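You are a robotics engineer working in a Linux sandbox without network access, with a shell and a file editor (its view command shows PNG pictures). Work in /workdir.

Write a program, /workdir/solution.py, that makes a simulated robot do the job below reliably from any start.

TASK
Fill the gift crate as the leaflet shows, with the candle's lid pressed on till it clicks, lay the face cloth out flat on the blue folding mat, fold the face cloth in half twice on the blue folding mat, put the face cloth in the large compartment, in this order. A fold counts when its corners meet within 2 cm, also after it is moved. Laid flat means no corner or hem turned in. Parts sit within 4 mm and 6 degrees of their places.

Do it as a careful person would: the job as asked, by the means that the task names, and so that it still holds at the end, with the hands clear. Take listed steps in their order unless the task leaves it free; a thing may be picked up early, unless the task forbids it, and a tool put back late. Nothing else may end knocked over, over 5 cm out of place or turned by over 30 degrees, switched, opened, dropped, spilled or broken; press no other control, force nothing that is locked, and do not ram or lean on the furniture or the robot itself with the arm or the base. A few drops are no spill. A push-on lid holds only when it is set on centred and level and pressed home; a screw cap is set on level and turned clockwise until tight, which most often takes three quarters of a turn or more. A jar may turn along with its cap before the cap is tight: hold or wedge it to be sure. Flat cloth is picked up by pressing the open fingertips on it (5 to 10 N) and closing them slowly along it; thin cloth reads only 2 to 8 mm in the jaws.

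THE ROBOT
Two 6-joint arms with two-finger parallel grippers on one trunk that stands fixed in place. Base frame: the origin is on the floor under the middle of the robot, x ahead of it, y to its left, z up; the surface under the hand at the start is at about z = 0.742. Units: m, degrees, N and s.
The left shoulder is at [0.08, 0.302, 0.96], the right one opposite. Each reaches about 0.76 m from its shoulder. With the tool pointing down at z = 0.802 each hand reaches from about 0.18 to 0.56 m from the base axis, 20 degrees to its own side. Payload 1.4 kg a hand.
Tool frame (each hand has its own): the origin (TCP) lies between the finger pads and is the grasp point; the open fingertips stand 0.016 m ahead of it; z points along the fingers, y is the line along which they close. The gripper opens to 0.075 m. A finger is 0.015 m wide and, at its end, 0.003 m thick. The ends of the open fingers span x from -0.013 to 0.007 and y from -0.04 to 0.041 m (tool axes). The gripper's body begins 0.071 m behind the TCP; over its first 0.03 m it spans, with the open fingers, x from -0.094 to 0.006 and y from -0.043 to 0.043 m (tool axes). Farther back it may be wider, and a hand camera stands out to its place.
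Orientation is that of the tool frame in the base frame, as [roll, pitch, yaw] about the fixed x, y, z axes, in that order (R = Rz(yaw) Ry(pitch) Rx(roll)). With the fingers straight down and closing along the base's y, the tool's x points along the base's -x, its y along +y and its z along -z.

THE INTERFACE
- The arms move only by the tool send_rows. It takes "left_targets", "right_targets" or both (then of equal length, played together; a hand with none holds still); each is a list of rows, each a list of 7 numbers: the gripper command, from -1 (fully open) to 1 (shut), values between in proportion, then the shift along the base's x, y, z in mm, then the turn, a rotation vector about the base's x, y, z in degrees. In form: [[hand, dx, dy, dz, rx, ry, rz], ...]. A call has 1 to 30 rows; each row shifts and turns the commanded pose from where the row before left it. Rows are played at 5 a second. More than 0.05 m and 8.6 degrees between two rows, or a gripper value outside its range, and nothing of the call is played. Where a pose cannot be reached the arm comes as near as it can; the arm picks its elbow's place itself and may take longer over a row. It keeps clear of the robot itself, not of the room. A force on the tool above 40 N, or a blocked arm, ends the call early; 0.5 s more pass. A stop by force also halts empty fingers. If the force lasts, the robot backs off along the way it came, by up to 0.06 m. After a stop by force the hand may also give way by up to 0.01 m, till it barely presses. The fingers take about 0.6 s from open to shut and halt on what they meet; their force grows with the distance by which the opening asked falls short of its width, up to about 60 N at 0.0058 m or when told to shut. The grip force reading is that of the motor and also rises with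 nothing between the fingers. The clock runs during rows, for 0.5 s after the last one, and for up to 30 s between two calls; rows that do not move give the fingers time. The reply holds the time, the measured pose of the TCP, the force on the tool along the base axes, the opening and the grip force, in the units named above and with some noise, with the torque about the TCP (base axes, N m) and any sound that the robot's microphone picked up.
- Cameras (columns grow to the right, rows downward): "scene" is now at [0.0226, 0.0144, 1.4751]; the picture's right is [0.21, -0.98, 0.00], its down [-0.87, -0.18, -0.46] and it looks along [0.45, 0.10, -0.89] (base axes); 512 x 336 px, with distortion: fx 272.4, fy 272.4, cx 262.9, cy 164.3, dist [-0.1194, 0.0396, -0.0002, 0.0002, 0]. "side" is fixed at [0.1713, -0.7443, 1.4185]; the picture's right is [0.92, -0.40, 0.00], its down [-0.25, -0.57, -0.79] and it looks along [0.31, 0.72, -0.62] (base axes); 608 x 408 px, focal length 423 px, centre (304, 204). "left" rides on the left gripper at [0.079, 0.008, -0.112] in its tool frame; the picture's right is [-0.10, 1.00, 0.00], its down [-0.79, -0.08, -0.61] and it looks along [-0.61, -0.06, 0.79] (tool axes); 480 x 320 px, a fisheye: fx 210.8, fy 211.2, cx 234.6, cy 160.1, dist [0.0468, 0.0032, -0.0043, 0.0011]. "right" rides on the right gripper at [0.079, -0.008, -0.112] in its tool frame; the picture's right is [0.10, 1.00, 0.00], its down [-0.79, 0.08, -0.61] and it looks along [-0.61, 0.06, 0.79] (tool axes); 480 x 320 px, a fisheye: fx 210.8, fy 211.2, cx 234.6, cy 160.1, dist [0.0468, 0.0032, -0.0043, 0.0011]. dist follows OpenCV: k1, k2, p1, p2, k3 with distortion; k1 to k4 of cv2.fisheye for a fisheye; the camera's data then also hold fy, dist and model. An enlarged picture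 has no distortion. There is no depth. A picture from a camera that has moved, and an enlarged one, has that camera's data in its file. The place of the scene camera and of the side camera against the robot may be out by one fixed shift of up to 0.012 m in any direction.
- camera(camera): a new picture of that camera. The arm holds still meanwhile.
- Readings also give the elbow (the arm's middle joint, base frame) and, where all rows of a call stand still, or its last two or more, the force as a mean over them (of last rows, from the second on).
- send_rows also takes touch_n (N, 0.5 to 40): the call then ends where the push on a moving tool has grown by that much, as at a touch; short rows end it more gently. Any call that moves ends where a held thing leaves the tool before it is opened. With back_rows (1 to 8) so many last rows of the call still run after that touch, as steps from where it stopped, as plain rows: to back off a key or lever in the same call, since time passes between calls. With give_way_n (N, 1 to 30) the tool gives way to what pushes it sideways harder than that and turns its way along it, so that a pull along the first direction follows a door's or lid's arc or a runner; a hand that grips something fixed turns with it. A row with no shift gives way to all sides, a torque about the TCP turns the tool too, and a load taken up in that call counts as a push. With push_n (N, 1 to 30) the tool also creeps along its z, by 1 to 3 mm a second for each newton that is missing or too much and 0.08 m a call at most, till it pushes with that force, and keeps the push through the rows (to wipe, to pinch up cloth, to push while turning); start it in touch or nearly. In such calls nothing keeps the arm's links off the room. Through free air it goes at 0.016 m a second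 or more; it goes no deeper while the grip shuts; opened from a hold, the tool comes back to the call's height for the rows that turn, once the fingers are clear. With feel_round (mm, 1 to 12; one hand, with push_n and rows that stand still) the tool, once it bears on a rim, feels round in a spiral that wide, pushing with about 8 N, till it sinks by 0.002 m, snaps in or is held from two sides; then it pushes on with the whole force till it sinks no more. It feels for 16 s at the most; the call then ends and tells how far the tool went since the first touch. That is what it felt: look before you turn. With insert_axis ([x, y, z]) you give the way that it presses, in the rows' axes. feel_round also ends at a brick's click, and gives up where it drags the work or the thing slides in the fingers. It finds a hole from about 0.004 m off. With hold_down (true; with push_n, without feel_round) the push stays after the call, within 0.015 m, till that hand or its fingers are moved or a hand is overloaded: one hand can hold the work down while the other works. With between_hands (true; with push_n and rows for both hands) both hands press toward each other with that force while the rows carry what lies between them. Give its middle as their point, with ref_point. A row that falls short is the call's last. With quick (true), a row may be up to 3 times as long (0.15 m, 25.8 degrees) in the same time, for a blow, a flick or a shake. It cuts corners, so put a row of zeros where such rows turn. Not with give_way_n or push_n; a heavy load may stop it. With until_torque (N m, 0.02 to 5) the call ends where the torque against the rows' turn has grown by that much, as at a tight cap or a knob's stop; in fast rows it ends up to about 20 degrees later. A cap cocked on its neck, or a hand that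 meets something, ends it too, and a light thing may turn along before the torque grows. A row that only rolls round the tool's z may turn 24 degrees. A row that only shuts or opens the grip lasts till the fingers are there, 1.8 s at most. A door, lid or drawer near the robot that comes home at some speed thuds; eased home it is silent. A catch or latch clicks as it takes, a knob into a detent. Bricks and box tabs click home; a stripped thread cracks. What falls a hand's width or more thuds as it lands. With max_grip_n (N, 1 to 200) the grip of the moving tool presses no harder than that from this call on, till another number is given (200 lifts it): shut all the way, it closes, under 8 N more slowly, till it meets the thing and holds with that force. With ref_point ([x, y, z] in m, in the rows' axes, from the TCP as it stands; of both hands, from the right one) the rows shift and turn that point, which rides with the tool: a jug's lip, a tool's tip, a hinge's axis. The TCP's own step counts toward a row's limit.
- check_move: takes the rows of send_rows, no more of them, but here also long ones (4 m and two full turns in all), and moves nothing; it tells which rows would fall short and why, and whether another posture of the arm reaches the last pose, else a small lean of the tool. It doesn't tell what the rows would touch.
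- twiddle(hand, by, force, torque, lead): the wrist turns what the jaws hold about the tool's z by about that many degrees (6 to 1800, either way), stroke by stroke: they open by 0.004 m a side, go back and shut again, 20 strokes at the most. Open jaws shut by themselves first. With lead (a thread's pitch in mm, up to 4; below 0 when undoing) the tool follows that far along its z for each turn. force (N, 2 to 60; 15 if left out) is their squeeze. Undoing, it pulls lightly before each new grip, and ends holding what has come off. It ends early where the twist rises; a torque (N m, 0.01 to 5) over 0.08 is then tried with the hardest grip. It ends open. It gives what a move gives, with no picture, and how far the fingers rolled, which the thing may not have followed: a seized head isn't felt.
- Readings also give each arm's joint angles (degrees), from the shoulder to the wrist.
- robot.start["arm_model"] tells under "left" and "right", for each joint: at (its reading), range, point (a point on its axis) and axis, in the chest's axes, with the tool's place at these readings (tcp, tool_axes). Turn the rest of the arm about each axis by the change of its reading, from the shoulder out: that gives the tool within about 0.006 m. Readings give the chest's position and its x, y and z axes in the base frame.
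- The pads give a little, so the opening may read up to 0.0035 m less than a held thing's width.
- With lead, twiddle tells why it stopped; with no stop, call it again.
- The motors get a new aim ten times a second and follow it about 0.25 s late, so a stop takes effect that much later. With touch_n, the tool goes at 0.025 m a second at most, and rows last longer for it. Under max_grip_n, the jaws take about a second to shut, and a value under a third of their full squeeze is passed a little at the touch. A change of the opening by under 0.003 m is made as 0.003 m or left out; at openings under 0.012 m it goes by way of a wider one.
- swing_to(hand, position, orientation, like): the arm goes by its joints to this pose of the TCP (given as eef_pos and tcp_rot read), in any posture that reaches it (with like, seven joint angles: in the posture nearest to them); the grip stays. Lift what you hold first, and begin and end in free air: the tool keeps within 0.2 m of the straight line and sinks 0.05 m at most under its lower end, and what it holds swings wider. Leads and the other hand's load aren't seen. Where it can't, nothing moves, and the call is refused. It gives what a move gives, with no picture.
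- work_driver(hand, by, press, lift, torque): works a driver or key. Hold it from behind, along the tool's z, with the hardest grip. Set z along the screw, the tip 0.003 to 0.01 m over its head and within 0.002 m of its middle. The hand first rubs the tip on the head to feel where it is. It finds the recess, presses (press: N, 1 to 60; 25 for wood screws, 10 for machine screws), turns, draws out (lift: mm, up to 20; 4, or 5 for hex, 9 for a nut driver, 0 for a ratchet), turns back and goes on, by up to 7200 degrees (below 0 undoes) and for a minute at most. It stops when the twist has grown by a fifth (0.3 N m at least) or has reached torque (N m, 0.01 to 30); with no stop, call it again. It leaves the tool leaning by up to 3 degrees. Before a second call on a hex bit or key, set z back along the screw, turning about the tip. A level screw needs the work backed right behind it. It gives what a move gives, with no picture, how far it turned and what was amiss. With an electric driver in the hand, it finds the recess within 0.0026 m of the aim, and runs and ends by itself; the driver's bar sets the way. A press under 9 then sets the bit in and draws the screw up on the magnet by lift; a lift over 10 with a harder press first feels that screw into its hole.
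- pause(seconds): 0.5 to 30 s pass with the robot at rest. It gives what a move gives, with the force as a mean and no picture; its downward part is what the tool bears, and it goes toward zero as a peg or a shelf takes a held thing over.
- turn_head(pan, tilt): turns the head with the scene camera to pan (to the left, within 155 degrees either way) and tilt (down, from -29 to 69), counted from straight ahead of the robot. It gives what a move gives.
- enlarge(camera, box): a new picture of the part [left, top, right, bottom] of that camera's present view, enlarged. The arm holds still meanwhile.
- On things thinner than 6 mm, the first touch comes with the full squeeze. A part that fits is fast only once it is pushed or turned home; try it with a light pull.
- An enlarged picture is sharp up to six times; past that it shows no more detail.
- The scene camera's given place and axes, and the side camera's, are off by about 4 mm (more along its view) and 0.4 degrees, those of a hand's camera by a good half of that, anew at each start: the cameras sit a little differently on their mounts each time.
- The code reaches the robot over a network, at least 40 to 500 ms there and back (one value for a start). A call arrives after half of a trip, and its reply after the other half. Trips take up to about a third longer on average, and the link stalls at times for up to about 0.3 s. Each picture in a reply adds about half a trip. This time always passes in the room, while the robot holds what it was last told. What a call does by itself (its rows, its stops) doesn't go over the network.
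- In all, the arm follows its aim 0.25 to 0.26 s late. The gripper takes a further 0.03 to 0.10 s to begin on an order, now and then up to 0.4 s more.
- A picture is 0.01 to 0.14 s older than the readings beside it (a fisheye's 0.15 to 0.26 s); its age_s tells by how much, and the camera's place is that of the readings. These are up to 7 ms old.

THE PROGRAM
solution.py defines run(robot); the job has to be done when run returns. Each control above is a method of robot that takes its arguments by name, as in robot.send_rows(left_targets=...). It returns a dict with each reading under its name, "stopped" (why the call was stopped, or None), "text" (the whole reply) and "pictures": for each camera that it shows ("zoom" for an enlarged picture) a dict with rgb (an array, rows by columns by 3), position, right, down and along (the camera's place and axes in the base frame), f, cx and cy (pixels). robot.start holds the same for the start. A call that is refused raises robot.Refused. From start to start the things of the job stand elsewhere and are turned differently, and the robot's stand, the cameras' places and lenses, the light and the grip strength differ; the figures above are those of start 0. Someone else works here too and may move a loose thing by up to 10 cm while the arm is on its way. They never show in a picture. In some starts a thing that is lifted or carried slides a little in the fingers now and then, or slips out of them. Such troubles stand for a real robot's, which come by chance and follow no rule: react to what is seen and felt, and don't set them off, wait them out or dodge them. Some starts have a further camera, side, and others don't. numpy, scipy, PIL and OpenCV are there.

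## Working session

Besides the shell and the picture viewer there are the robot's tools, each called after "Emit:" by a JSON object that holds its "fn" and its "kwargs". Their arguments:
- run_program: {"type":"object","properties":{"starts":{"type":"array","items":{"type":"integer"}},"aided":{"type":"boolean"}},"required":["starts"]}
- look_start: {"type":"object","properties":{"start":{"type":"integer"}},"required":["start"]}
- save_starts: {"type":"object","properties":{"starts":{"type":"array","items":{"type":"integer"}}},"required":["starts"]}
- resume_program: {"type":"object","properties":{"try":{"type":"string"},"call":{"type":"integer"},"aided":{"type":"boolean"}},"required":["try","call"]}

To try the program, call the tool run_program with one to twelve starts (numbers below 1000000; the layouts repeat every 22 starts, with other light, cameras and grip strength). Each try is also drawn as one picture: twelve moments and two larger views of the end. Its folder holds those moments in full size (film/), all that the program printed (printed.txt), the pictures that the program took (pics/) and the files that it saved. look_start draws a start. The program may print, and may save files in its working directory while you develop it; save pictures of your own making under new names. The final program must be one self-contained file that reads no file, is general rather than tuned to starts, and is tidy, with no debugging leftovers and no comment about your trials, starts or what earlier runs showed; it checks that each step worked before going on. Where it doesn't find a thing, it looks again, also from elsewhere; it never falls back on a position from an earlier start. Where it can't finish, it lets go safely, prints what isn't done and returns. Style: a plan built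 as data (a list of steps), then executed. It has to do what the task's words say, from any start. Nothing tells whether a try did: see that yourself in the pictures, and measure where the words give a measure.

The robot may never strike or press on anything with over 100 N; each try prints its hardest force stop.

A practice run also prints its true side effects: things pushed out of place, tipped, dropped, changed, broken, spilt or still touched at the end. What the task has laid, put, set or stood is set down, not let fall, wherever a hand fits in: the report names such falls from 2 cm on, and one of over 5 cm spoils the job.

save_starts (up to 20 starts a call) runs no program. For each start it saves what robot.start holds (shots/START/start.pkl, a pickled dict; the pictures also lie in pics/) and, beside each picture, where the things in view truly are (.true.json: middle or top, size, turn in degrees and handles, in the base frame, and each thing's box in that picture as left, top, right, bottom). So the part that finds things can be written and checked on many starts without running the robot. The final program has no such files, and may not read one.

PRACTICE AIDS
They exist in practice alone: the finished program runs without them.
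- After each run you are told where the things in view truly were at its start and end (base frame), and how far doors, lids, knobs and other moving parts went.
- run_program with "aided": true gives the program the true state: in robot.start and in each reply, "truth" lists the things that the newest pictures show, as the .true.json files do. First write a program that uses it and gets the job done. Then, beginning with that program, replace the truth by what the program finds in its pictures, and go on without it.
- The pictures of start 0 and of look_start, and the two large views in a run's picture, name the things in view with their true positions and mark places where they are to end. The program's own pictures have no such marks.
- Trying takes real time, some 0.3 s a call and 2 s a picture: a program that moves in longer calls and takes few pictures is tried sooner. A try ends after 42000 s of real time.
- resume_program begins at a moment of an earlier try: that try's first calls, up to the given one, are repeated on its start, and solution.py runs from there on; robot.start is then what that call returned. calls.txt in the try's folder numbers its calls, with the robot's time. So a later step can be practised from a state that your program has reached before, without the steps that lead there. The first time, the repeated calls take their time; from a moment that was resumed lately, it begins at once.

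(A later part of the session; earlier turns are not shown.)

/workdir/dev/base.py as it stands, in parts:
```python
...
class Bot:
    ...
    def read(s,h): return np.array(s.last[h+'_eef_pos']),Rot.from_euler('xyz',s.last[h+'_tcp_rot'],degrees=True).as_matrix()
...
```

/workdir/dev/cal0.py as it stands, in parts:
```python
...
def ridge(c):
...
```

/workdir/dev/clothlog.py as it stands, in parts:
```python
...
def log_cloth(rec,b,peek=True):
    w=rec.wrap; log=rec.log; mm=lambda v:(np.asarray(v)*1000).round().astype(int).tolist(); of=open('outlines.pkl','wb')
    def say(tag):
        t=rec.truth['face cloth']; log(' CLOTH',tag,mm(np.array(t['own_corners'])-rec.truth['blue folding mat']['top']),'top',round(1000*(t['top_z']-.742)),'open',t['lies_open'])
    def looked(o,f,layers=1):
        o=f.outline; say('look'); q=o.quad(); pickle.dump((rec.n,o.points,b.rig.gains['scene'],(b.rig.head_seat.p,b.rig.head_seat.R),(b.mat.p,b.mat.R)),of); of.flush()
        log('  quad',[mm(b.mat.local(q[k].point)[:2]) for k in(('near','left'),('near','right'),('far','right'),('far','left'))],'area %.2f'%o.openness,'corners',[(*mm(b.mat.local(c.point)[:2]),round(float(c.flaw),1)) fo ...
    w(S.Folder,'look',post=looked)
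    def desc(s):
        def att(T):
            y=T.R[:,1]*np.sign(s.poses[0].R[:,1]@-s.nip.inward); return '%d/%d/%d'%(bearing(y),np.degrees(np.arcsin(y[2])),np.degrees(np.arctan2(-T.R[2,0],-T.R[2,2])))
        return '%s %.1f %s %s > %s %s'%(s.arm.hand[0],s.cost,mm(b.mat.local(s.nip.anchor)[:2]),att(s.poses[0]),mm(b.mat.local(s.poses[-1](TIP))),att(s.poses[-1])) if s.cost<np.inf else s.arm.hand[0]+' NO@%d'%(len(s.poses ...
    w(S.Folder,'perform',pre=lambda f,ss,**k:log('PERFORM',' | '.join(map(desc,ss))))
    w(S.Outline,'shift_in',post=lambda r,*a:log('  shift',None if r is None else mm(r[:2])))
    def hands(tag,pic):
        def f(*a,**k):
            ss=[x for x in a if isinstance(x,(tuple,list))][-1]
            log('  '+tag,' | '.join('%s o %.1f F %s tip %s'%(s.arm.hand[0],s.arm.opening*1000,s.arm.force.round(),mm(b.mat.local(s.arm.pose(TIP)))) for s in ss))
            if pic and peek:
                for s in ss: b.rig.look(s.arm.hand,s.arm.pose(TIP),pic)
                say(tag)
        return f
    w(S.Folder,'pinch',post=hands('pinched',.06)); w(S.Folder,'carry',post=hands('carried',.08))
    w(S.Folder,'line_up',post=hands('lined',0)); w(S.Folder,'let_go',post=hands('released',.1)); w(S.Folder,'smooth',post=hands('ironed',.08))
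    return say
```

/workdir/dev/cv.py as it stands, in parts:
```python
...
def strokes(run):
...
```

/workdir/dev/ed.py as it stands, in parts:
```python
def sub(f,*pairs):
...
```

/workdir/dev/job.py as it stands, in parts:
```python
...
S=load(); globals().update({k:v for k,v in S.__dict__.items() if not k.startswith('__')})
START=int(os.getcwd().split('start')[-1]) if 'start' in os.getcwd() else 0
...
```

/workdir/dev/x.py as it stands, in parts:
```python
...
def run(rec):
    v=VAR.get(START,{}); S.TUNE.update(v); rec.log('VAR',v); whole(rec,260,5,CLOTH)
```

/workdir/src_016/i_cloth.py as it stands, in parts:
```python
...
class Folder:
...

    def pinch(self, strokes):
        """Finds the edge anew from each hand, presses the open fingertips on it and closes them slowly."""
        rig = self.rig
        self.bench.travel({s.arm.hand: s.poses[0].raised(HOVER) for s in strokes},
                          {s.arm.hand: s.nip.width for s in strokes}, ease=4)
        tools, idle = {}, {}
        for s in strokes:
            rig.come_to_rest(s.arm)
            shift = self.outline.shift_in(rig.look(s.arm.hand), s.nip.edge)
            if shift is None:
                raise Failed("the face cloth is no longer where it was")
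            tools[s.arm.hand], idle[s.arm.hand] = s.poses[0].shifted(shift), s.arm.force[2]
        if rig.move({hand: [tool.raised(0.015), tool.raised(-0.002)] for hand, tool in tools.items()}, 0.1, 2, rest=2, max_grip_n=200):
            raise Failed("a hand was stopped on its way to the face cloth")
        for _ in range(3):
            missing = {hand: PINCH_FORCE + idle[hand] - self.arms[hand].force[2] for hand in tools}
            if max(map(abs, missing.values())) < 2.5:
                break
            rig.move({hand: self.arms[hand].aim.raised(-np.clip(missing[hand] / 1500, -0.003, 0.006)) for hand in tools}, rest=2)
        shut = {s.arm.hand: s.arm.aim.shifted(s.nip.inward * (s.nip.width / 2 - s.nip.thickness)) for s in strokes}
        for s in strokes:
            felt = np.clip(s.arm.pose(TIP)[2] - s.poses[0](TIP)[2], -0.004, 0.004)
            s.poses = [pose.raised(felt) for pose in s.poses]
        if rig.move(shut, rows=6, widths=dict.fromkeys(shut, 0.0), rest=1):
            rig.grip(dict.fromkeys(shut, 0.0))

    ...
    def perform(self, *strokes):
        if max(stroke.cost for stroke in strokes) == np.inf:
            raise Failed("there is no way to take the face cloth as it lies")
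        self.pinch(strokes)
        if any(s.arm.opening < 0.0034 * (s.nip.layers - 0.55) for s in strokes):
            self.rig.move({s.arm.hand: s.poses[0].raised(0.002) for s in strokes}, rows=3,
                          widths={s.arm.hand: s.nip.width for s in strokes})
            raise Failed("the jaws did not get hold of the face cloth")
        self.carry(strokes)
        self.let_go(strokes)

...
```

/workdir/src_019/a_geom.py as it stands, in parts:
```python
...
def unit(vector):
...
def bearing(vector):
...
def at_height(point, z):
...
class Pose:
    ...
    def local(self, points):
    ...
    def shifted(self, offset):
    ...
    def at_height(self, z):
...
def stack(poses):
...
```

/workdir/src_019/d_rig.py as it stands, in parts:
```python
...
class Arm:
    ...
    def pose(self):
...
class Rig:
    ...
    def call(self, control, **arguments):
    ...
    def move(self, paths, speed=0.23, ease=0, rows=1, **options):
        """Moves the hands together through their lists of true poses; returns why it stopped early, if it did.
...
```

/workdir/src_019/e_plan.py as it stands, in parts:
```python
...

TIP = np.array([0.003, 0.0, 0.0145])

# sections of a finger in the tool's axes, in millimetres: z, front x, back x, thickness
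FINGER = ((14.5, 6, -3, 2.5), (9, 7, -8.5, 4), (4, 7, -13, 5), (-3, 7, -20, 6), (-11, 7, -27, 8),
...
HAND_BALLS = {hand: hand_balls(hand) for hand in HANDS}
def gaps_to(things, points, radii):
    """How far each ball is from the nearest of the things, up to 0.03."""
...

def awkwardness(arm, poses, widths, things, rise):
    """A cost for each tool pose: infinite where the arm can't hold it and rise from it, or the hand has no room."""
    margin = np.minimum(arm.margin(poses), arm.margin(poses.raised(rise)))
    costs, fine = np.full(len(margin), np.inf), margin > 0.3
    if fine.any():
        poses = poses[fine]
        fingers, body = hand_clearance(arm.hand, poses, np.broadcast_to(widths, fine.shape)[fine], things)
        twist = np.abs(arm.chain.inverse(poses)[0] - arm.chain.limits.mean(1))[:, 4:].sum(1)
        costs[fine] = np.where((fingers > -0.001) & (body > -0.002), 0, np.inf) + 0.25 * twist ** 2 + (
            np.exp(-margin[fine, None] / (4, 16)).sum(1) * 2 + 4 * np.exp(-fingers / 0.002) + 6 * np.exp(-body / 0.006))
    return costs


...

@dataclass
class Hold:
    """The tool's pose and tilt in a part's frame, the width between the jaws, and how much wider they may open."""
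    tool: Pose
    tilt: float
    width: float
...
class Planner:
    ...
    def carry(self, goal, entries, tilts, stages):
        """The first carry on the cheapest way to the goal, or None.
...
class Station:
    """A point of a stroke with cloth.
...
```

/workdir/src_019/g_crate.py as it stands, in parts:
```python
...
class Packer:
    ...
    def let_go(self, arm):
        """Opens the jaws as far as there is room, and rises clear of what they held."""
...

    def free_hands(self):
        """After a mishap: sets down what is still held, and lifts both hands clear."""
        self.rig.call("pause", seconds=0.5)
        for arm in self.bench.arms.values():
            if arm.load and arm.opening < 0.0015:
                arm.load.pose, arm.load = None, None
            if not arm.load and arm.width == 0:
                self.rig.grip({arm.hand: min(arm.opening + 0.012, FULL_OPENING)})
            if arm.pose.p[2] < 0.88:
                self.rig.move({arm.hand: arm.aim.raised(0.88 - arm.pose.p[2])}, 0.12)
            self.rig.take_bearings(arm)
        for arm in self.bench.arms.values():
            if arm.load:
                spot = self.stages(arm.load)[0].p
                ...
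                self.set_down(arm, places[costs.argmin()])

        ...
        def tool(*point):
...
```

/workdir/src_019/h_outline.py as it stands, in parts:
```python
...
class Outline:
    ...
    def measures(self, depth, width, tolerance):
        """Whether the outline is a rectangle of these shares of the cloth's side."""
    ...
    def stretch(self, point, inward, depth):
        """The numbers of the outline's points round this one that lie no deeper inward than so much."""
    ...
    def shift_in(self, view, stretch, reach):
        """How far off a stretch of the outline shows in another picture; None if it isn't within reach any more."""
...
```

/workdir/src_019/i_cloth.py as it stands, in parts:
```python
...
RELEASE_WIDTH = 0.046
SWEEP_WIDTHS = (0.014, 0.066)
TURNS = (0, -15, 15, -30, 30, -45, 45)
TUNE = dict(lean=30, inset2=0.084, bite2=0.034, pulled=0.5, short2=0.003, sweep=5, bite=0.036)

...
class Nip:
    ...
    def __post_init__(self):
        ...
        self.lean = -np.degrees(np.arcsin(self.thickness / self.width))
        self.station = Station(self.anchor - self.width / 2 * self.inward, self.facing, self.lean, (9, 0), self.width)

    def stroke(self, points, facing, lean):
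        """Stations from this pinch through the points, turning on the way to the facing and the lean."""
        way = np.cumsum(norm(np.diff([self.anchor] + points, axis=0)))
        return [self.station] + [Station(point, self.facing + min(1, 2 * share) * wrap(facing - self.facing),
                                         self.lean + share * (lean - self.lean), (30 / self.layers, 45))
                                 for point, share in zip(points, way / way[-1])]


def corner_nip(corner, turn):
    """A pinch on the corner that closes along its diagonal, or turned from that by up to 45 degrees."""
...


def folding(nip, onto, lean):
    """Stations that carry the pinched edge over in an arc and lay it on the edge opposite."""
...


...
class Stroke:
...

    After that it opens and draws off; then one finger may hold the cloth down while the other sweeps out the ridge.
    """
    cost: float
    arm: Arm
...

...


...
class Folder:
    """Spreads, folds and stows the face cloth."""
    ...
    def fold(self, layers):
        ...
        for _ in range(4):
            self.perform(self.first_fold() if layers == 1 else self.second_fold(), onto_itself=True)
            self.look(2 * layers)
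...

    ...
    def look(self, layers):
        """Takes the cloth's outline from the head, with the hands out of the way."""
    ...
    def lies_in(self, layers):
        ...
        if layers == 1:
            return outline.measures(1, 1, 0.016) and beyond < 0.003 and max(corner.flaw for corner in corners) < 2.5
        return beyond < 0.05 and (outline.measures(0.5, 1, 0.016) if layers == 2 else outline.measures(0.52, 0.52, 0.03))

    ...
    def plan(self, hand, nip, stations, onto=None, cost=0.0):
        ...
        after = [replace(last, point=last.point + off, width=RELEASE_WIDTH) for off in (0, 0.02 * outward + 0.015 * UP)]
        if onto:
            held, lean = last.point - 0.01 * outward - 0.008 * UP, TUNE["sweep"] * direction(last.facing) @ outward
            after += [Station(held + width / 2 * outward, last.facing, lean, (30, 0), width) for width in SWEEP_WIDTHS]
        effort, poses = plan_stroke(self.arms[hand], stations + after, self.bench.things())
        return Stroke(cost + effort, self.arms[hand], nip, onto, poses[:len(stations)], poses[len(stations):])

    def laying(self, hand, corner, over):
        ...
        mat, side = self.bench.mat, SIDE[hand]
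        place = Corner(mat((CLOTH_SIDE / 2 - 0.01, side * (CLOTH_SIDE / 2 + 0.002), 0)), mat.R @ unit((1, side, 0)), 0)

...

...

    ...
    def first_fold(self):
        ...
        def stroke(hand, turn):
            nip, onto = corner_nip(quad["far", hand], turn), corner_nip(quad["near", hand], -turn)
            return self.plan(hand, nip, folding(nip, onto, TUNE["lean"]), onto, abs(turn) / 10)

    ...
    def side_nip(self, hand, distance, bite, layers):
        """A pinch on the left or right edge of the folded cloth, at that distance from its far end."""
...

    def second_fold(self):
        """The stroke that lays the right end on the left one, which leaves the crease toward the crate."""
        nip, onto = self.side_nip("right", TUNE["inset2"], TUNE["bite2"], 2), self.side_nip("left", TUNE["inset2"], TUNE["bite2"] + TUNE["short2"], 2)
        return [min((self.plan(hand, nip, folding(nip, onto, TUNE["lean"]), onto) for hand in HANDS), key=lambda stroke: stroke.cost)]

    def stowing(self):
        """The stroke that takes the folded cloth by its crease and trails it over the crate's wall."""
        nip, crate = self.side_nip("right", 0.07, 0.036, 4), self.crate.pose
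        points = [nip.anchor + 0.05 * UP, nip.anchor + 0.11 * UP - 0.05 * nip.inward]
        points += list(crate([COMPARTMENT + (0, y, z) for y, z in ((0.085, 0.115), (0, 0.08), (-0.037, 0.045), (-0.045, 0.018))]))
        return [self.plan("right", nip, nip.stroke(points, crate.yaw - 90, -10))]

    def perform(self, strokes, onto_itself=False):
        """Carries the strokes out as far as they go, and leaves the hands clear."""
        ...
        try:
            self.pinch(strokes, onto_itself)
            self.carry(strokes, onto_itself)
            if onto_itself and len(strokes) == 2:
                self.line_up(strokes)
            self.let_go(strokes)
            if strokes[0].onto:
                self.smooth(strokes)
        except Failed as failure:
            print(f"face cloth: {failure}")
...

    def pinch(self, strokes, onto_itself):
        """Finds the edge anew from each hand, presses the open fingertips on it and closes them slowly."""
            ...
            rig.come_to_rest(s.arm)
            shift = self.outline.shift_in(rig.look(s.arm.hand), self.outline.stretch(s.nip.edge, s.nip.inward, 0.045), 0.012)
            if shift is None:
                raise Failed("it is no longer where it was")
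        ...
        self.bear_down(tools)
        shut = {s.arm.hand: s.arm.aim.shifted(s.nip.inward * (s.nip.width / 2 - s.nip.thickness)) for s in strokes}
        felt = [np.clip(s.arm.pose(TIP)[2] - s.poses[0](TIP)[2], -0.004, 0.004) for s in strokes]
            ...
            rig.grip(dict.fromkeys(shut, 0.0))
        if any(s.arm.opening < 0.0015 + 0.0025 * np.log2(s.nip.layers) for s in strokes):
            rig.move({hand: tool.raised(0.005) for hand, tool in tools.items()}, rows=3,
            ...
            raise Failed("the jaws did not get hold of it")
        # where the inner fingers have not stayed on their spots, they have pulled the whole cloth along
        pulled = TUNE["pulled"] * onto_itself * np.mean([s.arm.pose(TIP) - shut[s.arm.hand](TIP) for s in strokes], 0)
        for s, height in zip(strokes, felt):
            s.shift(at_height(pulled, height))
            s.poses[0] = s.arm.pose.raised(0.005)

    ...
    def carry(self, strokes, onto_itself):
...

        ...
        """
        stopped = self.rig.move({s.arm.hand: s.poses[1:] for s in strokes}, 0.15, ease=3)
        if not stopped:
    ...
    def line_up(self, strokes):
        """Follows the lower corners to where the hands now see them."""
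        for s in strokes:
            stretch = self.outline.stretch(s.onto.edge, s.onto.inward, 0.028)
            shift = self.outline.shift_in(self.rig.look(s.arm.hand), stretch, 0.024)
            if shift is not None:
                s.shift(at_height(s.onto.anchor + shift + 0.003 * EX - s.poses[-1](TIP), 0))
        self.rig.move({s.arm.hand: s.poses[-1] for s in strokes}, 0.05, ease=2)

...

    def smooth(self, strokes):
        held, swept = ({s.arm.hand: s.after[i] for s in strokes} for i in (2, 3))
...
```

```bash
cd /workdir/dev && grep -n "hand_clearance" ../src/*.py *.py | cut -c1-200; cat ed.py; cat mockc.py
```

```text
../src/e_plan.py:37:def hand_clearance(hand, poses, widths, things):
../src/e_plan.py:51:        fingers, body = hand_clearance(arm.hand, poses, np.broadcast_to(widths, fine.shape)[fine], things)
../src/e_plan.py:264:        gap = np.min(hand_clearance(arm.hand, poses, width, things))
../src/g_crate.py:160:        gaps = hand_clearance(arm.hand, stack([tool.shifted((step - 0.003) * way) for step in steps]), 0, [part])[0]
../src/g_crate.py:235:        room = hand_clearance(arm.hand, stack([tool] * len(widths)), widths, things)[0]
dry.py:16:    f,b=hand_clearance(a.hand,stack([T]),w,things); hd=bearing(np.cross(T.R[:,1],UP))
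mock.py:31:                    f,b=S.hand_clearance(h,S.stack([T]),s.o[h],[t]); l=S.gaps_to([t],(T@a.held)(a.load.hull),0).min() if a.load and t.name!=S.FITS[a.load.name].host and t.name not in('holde
def sub(f,*pairs):
    p='/workdir/'+f; s=open(p).read()
    for a,b in zip(pairs[::2],pairs[1::2]):
        if isinstance(a,tuple):
            assert s.count(a[0])==1,(f,a[0],s.count(a[0])); i=s.index(a[0]); j=s.index(a[1],i+1) if a[1] else len(s); s=s[:i]+b+s[j:]
        else:
            assert s.count(a)==1,(f,a,s.count(a)); s=s.replace(a,b)
    open(p,'w').write(s)
"""reach check of the cloth strokes for all layouts"""
from mock import *
def poly(S,P):
    o=S.Outline.__new__(S.Outline); P=np.array([S.at_height(p,.744) for p in P])
    o.points=np.concatenate([np.linspace(a,b,int(S.norm(b-a)*1000),endpoint=False) for a,b in zip(P,np.roll(P,-1,0))]); o.free=np.ones(len(o.points),bool); o.corners=o.find_corners(); o.middle=o.points.mean(0); return o
def desc(S,s):
    def att(T):
        y=T.R[:,1]*np.sign(s.poses[0].R[:,1]@-s.nip.inward); return '%d/%d/%d'%(S.bearing(y),np.degrees(np.arcsin(y[2])),np.degrees(np.arctan2(-T.R[2,0],-T.R[2,2])))
    return '%s %.1f %s>%s'%(s.arm.hand[0],s.cost,att(s.poses[0]),att(s.poses[-1])) if s.cost<np.inf else s.arm.hand[0]+' NO@%d'%(len(s.poses+s.after)-1)
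def dryc(i,shift):
    S=load(); T=layout(i); m=Mock(S,i,0); b=S.Bench(m)
    for a in b.arms.values(): a.errors[9]=shift/1000; a.errors[3]=np.radians(shift/4.4)
    b.mat=mat=S.level(T['blue folding mat']['top']); b.parts['crate'].pose=S.level(mat([-.04*(i==13),-.295,-.002]))
    k=S.Packer(b)
    for n in('divider','insert','lip balm','lotion','shower gel','candle','bath salts','lid'): b.parts[n].pose=k.goal(b.parts[n])
    b.fixtures['leaflet'].pose=S.level(b.mat([.26,0,0]))@S.Pose(R=S.about(S.EY,15))
    f=S.Folder(b); c=np.array(T['face cloth']['own_corners']); c[:,2]=.744; e=S.bearing(c[3]-c[2]); t=time.process_time()
    f.outline=types.SimpleNamespace(middle=np.array(T['face cloth']['centre']),openness=.3,corners=[S.Corner(c[2],S.direction(e+178),0),S.Corner(c[3],S.direction(e-40),0)])
    out=[f.by_two_corners(),f.by_one_corner(3)]
    r=lambda x0,x1,y0,y1:poly(S,mat([(x0,y0,0),(x1,y0,0),(x1,y1,0),(x0,y1,0)]))
    f.outline=r(-.148,.128,-.138,.138); f.outline.openness=.8; out+=[f.by_two_corners(),f.first_fold()]
    f.outline=r(-.144,-.005,-.139,.139); out.append(f.second_fold())
    f.outline=r(-.144,-.005,0,.139); out.append(f.stowing())
    print(i,mat.p[:2],' | '.join(', '.join(desc(S,s) for s in o or[]) for o in out),'%.0fs'%(time.process_time()-t))
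if __name__=='__main__':
    for i in map(int,sys.argv[2:]) if sys.argv[2:] else range(22): dryc(i,float(sys.argv[1]))
```

```bash
cd /workdir/dev && python3 - <<'E'
from ed import sub
sub('src/e_plan.py',
'''TIP = np.array([0.003, 0.0, 0.0145])
''','''TIP = np.array([0.003, 0.0, 0.0145])
TRUNK_X, TRUNK_Z = 0.168, 0.9
''',
('def hand_clearance(hand','def awkwardness'),
'''def hand_clearance(arm, poses, widths, things):
    """For each tool pose, the least gap of the fingers to the things, and of the rest of the hand also to table and trunk."""
    centres, radii, opens = HAND_BALLS[arm.hand]
    points = poses(centres + np.reshape(widths, (-1, 1, 1)) * opens)
    gaps, ends = gaps_to(things, points, radii), centres[:, 2] > -0.025
    x, z = points[..., 0] - arm.errors[9], points[..., 2]
    room = np.minimum(z - MAT_Z, np.maximum(x - TRUNK_X, z - TRUNK_Z)) - radii
    return gaps[:, ends].min(1), np.minimum(gaps, room)[:, ~ends].min(1)


''',
'hand_clearance(arm.hand, poses, np.br','hand_clearance(arm, poses, np.br','hand_clearance(arm.hand, poses, width','hand_clearance(arm, poses, width')
sub('src/g_crate.py','hand_clearance(arm.hand, stack([tool.sh','hand_clearance(arm, stack([tool.sh','hand_clearance(arm.hand, stack([tool]','hand_clearance(arm, stack([tool]')
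sub('dev/mock.py','hand_clearance(h,','hand_clearance(a,')
sub('src/i_cloth.py',
'SWEEP_WIDTHS = (0.014, 0.066)\n','',
('TUNE = dict','\n\n\n@dataclass\nclass Nip'),'TUNE = dict(lean=15, inset2=0.08, width2=0.05, lean2=-25, off2=0.004, bite=0.036)',
'''        self.station = Station(self.anchor - self.width / 2 * self.inward, self.facing, self.lean, (9, 0), self.width)

    def stroke(self, points, facing, lean):''','''        self.station = Station(self.anchor - self.width / 2 * self.inward, self.facing, self.lean, (9, 0), self.width)
        self.closing = self.inward * (self.width / 2 - self.thickness)
        self.least = 0.0015 + 0.002 * np.log2(self.layers)

    def stroke(self, points, facing, lean, give=45):''',
'(30 / self.layers, 45))','(30 / self.layers, give))',
'''def corner_nip(corner, turn):''','''class Ridge(Nip):
    """A pinch with both fingers on the cloth, which meet at the anchor and raise a ridge there."""

    def __post_init__(self):
        self.thickness = self.layers * CLOTH_THICKNESS
        self.width, self.anchor, self.facing, self.lean = self.bite, at_height(self.edge, MAT_Z), bearing(-self.inward), 0.0
        self.station = Station(self.anchor + 0.75 * self.thickness * UP, self.facing, 0.0, (3, 0), self.width)
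        self.closing = 0 * UP
        self.least = 0.0055


def corner_nip(corner, turn):''',
('def folding(nip','@dataclass\nclass Stroke'),
'''def folding(nip, onto):
    """Stations that carry the pinched corner over in an arc and lay it on the one opposite."""
    arc = ((0.05, 0.03), (0.22, 0.078), (0.5, 0.1), (0.72, 0.08), (0.86, 0.045), (1, 2 * nip.thickness + 0.006))
    points = [nip.anchor + share * (onto.anchor - nip.anchor) + height * UP for share, height in arc]
    return nip.stroke(points, bearing(onto.inward), TUNE["lean"], 15)


''',
'''    After that it opens and draws off; then one finger may hold the cloth down while the other sweeps out the ridge.
''','''    After that it opens and draws off.
''',
'''outline.measures(1, 1, 0.016) and''','''outline.measures(1, 1, 0.022) and''',
('        if onto:\n            held','        effort, poses'),'',
'''mat((CLOTH_SIDE / 2 - 0.01, side * (CLOTH_SIDE / 2 + 0.002), 0))''','''mat((CLOTH_SIDE / 2 + 0.002, side * (CLOTH_SIDE / 2 + 0.006) - 0.004, 0))''',
'''folding(nip, onto, TUNE["lean"]), onto, abs(turn) / 10)''','''folding(nip, onto), onto, abs(turn) / 10)''',
('    def second_fold','    def stowing'),
'''    def second_fold(self):
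        """The stroke that lifts the cloth by a ridge across its middle, so that the halves hang side by side, and trails it down."""
        left, right = (self.side_nip(hand, TUNE["inset2"], 0.03, 2).edge for hand in HANDS)
        nip = Ridge((left + right) / 2 + TUNE["off2"] * EY, unit(left - right), TUNE["width2"], 2)
        mat = self.bench.mat
        x = mat.local(nip.anchor)[0]
        points = [nip.anchor + 0.04 * UP, nip.anchor + 0.16 * UP]
        points += list(mat([(x, 0.135, 0.16), (x, 0.12, 0.13), (x, 0.08, 0.095), (x, 0.03, 0.055), (x, -0.01, 0.025), (x, -0.02, 0.014)]))
        stations = nip.stroke(points, mat.yaw - 90, 0, 15)
        stations[3:] = [replace(station, lean=TUNE["lean2"]) for station in stations[3:]]
        return [min((self.plan(hand, nip, stations, nip) for hand in HANDS), key=lambda stroke: stroke.cost)]

''',
'''            self.pinch(strokes, onto_itself)
            self.carry(strokes, onto_itself)
            if onto_itself and len(strokes) == 2:
                self.line_up(strokes)
            self.let_go(strokes)
            if strokes[0].onto:
                self.smooth(strokes)
''','''            self.pinch(strokes)
            self.carry(strokes, onto_itself)
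            if onto_itself:
                self.line_up(strokes)
            self.let_go(strokes)
''',
'else self.second_fold(), onto_itself=True)','else self.second_fold(), onto_itself=layers == 1)',
'def pinch(self, strokes, onto_itself):','def pinch(self, strokes):',
'''            shift = self.outline.shift_in(rig.look(s.arm.hand), self.outline.stretch(s.nip.edge, s.nip.inward, 0.045), 0.012)
''','''            stretch = np.arange(0, len(self.outline.points), 6) if isinstance(s.nip, Ridge) else self.outline.stretch(s.nip.edge, s.nip.inward, 0.045)
            shift = self.outline.shift_in(rig.look(s.arm.hand), stretch, 0.012)
''',
's.arm.aim.shifted(s.nip.inward * (s.nip.width / 2 - s.nip.thickness))','s.arm.aim.shifted(s.nip.closing)',
's.arm.opening < 0.0015 + 0.0025 * np.log2(s.nip.layers)','s.arm.opening < s.nip.least',
('        # where the inner fingers','        for s, height'),'',
's.shift(at_height(pulled, height))','s.shift(height * UP)',
'''        stopped = self.rig.move({s.arm.hand: s.poses[1:] for s in strokes}, 0.15, ease=3)''','''        stopped = self.rig.move({s.arm.hand: s.poses[1:len(s.poses) - onto_itself] for s in strokes}, 0.15, ease=3)''',
'''        """Follows the lower corners to where the hands now see them."""
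        for s in strokes:
''','''        """Lays the corners where the hands now see the lower ones, which the pinch and the carrying have shifted."""
        self.rig.call("pause", seconds=0.5)
        for s in strokes:
''',
'''s.onto.anchor + shift + 0.003 * EX - s.poses[-1](TIP), 0))
        self.rig.move({s.arm.hand: s.poses[-1] for s in strokes}, 0.05, ease=2)''','''s.onto.anchor + shift + (0.003, 0.002 * SIDE[s.arm.hand], 0) - s.poses[-1](TIP), 0))
        self.rig.move({s.arm.hand: s.poses[-1] for s in strokes}, 0.08, ease=3)''',
('    def smooth(','    def free_hands'),'')
sub('dev/clothlog.py',"; w(S.Folder,'smooth',post=hands('ironed',.08))","",
"    w(S.Folder,'line_up'","""    carry=S.Folder.carry
    def halves(f,ss,onto):
        s=ss[0]
        if peek and isinstance(s.nip,S.Ridge) and START%2:
            f.rig.move({s.arm.hand:s.poses[1:4]},.15,ease=2); f.rig.look('scene',s.arm.pose(TIP)-.06*UP,.12); say('hung'); s.poses=s.poses[3:]
        return carry(f,ss,onto)
    S.Folder.carry=halves
    w(S.Folder,'line_up'""")
import re
s=open('x.py').read()
s=re.sub(r"VAR=\{.*\}\n","VAR={199:dict(lean2=0),208:dict(lean2=0),205:dict(lean2=-40),210:dict(lean2=-40),213:dict(width2=.038),214:dict(width2=.038),216:dict(width2=.064),211:dict(inset2=.095)}\n",s)
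open('x.py','w').write(s)
E
python3 mockc.py -15 1 5 10 13 17 18; python3 mockc.py 18 1 5 13
```

```text
1 [ 0.48  -0.085] l 0.8 14/-5/10>45/0/40, r 1.2 -139/-5/-5>-44/0/32 | l 1.1 -133/-5/17>-90/14/40 | l 1.0 144/-5/2>-125/29/47, r 1.8 -144/-5/-5>125/14/32 | l 1.3 51/-5/40>-35/20/10, r 2.2 -53/-5/25>24/15/2 | r 0.3 -88/0/17>-90/-25/17 | r 0.4 -90/-17/17>-92/-10/17 6s
5 [ 0.38  -0.085] l 0.5 15/-5/10>45/0/25, r 1.1 -120/-5/-20>-44/0/25 | r 1.6 -120/-5/-20>-80/0/25 | l 0.8 144/-5/40>-135/29/32, r 1.8 -144/-5/25>125/14/17 | l 1.1 48/-5/25>-35/10/17, r 1.8 -42/-5/10>35/5/10 | r 0.6 -88/0/2>-80/-25/9 | r 0.4 -87/-17/10>-92/-10/17 10s
10 [ 0.48  -0.035] l 0.8 16/-5/10>54/0/32, r 1.0 -131/-5/2>-44/0/32 | l 0.9 -131/-5/17>-100/0/40 | l 1.0 144/-5/2>-125/29/40, r 1.6 -144/-5/2>125/14/32 | l 1.4 51/-5/40>-35/15/10, r 2.0 -53/-5/25>24/15/10 | r 0.4 -87/0/17>-90/-25/25 | r 0.3 -90/-17/17>-92/-10/17 6s
13 [ 0.53  -0.085] l 1.0 25/-5/32>55/0/47, r 1.0 -119/-5/17>-45/14/32 | l 1.4 -125/-5/25>-100/14/47 | l 1.5 144/-5/2>-125/14/47, r 2.1 -144/-5/-5>125/0/32 | l 1.7 53/-5/47>-35/20/10, r 4.9 -69/-5/32>30/14/2 | r 0.3 -87/0/25>-90/-25/25 | r 0.4 -90/-17/24>-95/-9/25 8s
17 [0.43  0.115] l 0.5 -132/-5/2>-87/0/2 | l 0.6 -132/-5/2>-90/0/25 | l 1.4 144/-5/-5>-125/14/25, r 1.3 -141/-5/2>125/14/32 | l 1.8 51/-5/25>-24/10/2, r 1.5 -53/-5/25>35/20/10 | l 0.4 -92/0/17>-95/-19/17 | r 0.4 -87/-17/17>-90/-10/17 9s
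18 [0.43  0.065] l 0.8 17/-5/2>55/0/25, r 1.6 -139/-5/-20>-45/0/32 | l 0.6 -130/-5/2>-90/0/25 | l 1.2 144/-5/2>-125/14/25, r 1.2 -141/-5/2>125/14/25 | l 1.5 51/-5/25>-35/15/2, r 1.4 -36/-5/25>35/15/10 | r 0.5 -87/0/17>-85/-25/25 | r 0.4 -87/-17/17>-90/-10/17 9s
1 [ 0.48  -0.085] l 0.6 14/-5/10>45/0/32, r 0.9 -130/-5/2>-44/0/25 | l 1.0 -133/-5/17>-100/0/40 | l 0.8 141/-5/2>-125/29/40, r 1.5 -144/-5/-5>125/14/25 | l 1.1 51/-5/32>-35/20/10, r 1.9 -48/-5/17>35/15/2 | r 0.3 -88/0/17>-90/-25/17 | r 0.3 -90/-17/17>-92/-10/17 6s
5 [ 0.38  -0.085] l 0.4 15/-5/10>45/0/25, r 2.6 -147/-5/-19>-59/0/25 | r 2.6 -90/-5/-20>-59/0/17 | l 1.0 129/-5/47>-135/29/25, r 5.2 -159/-5/-5>-180/14/17 | l 1.6 48/-5/25>-35/0/25, r 3.1 -42/-5/10>25/0/17 | r 0.8 -90/0/-5>-85/-25/-5 | r 0.6 -87/-17/-5>-92/-10/10 10s
13 [ 0.53  -0.085] l 0.8 25/-5/25>45/0/40, r 0.8 -119/-5/17>-55/0/32 | l 1.1 -125/-5/25>-100/14/40 | l 1.1 144/-5/2>-125/29/47, r 1.7 -144/-5/-5>115/14/32 | l 1.4 53/-5/40>-35/20/10, r 2.2 -51/-5/32>24/15/2 | r 0.3 -88/0/17>-90/-25/17 | r 0.3 -90/-17/17>-92/-10/17 6s
```

```bash
cd /workdir/dev && sed -i 's/whole(rec,260,5,CLOTH)/whole(rec,190,3,CLOTH)/' x.py && cat x.py | head -3
```

```text
from clothlog import *
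VAR={199:dict(lean2=0),208:dict(lean2=0),205:dict(lean2=-40),210:dict(lean2=-40),213:dict(width2=.038),214:dict(width2=.038),216:dict(width2=.064),211:dict(inset2=.095)}
def whole(rec,seconds=900,troubles=9,keep=None):
```

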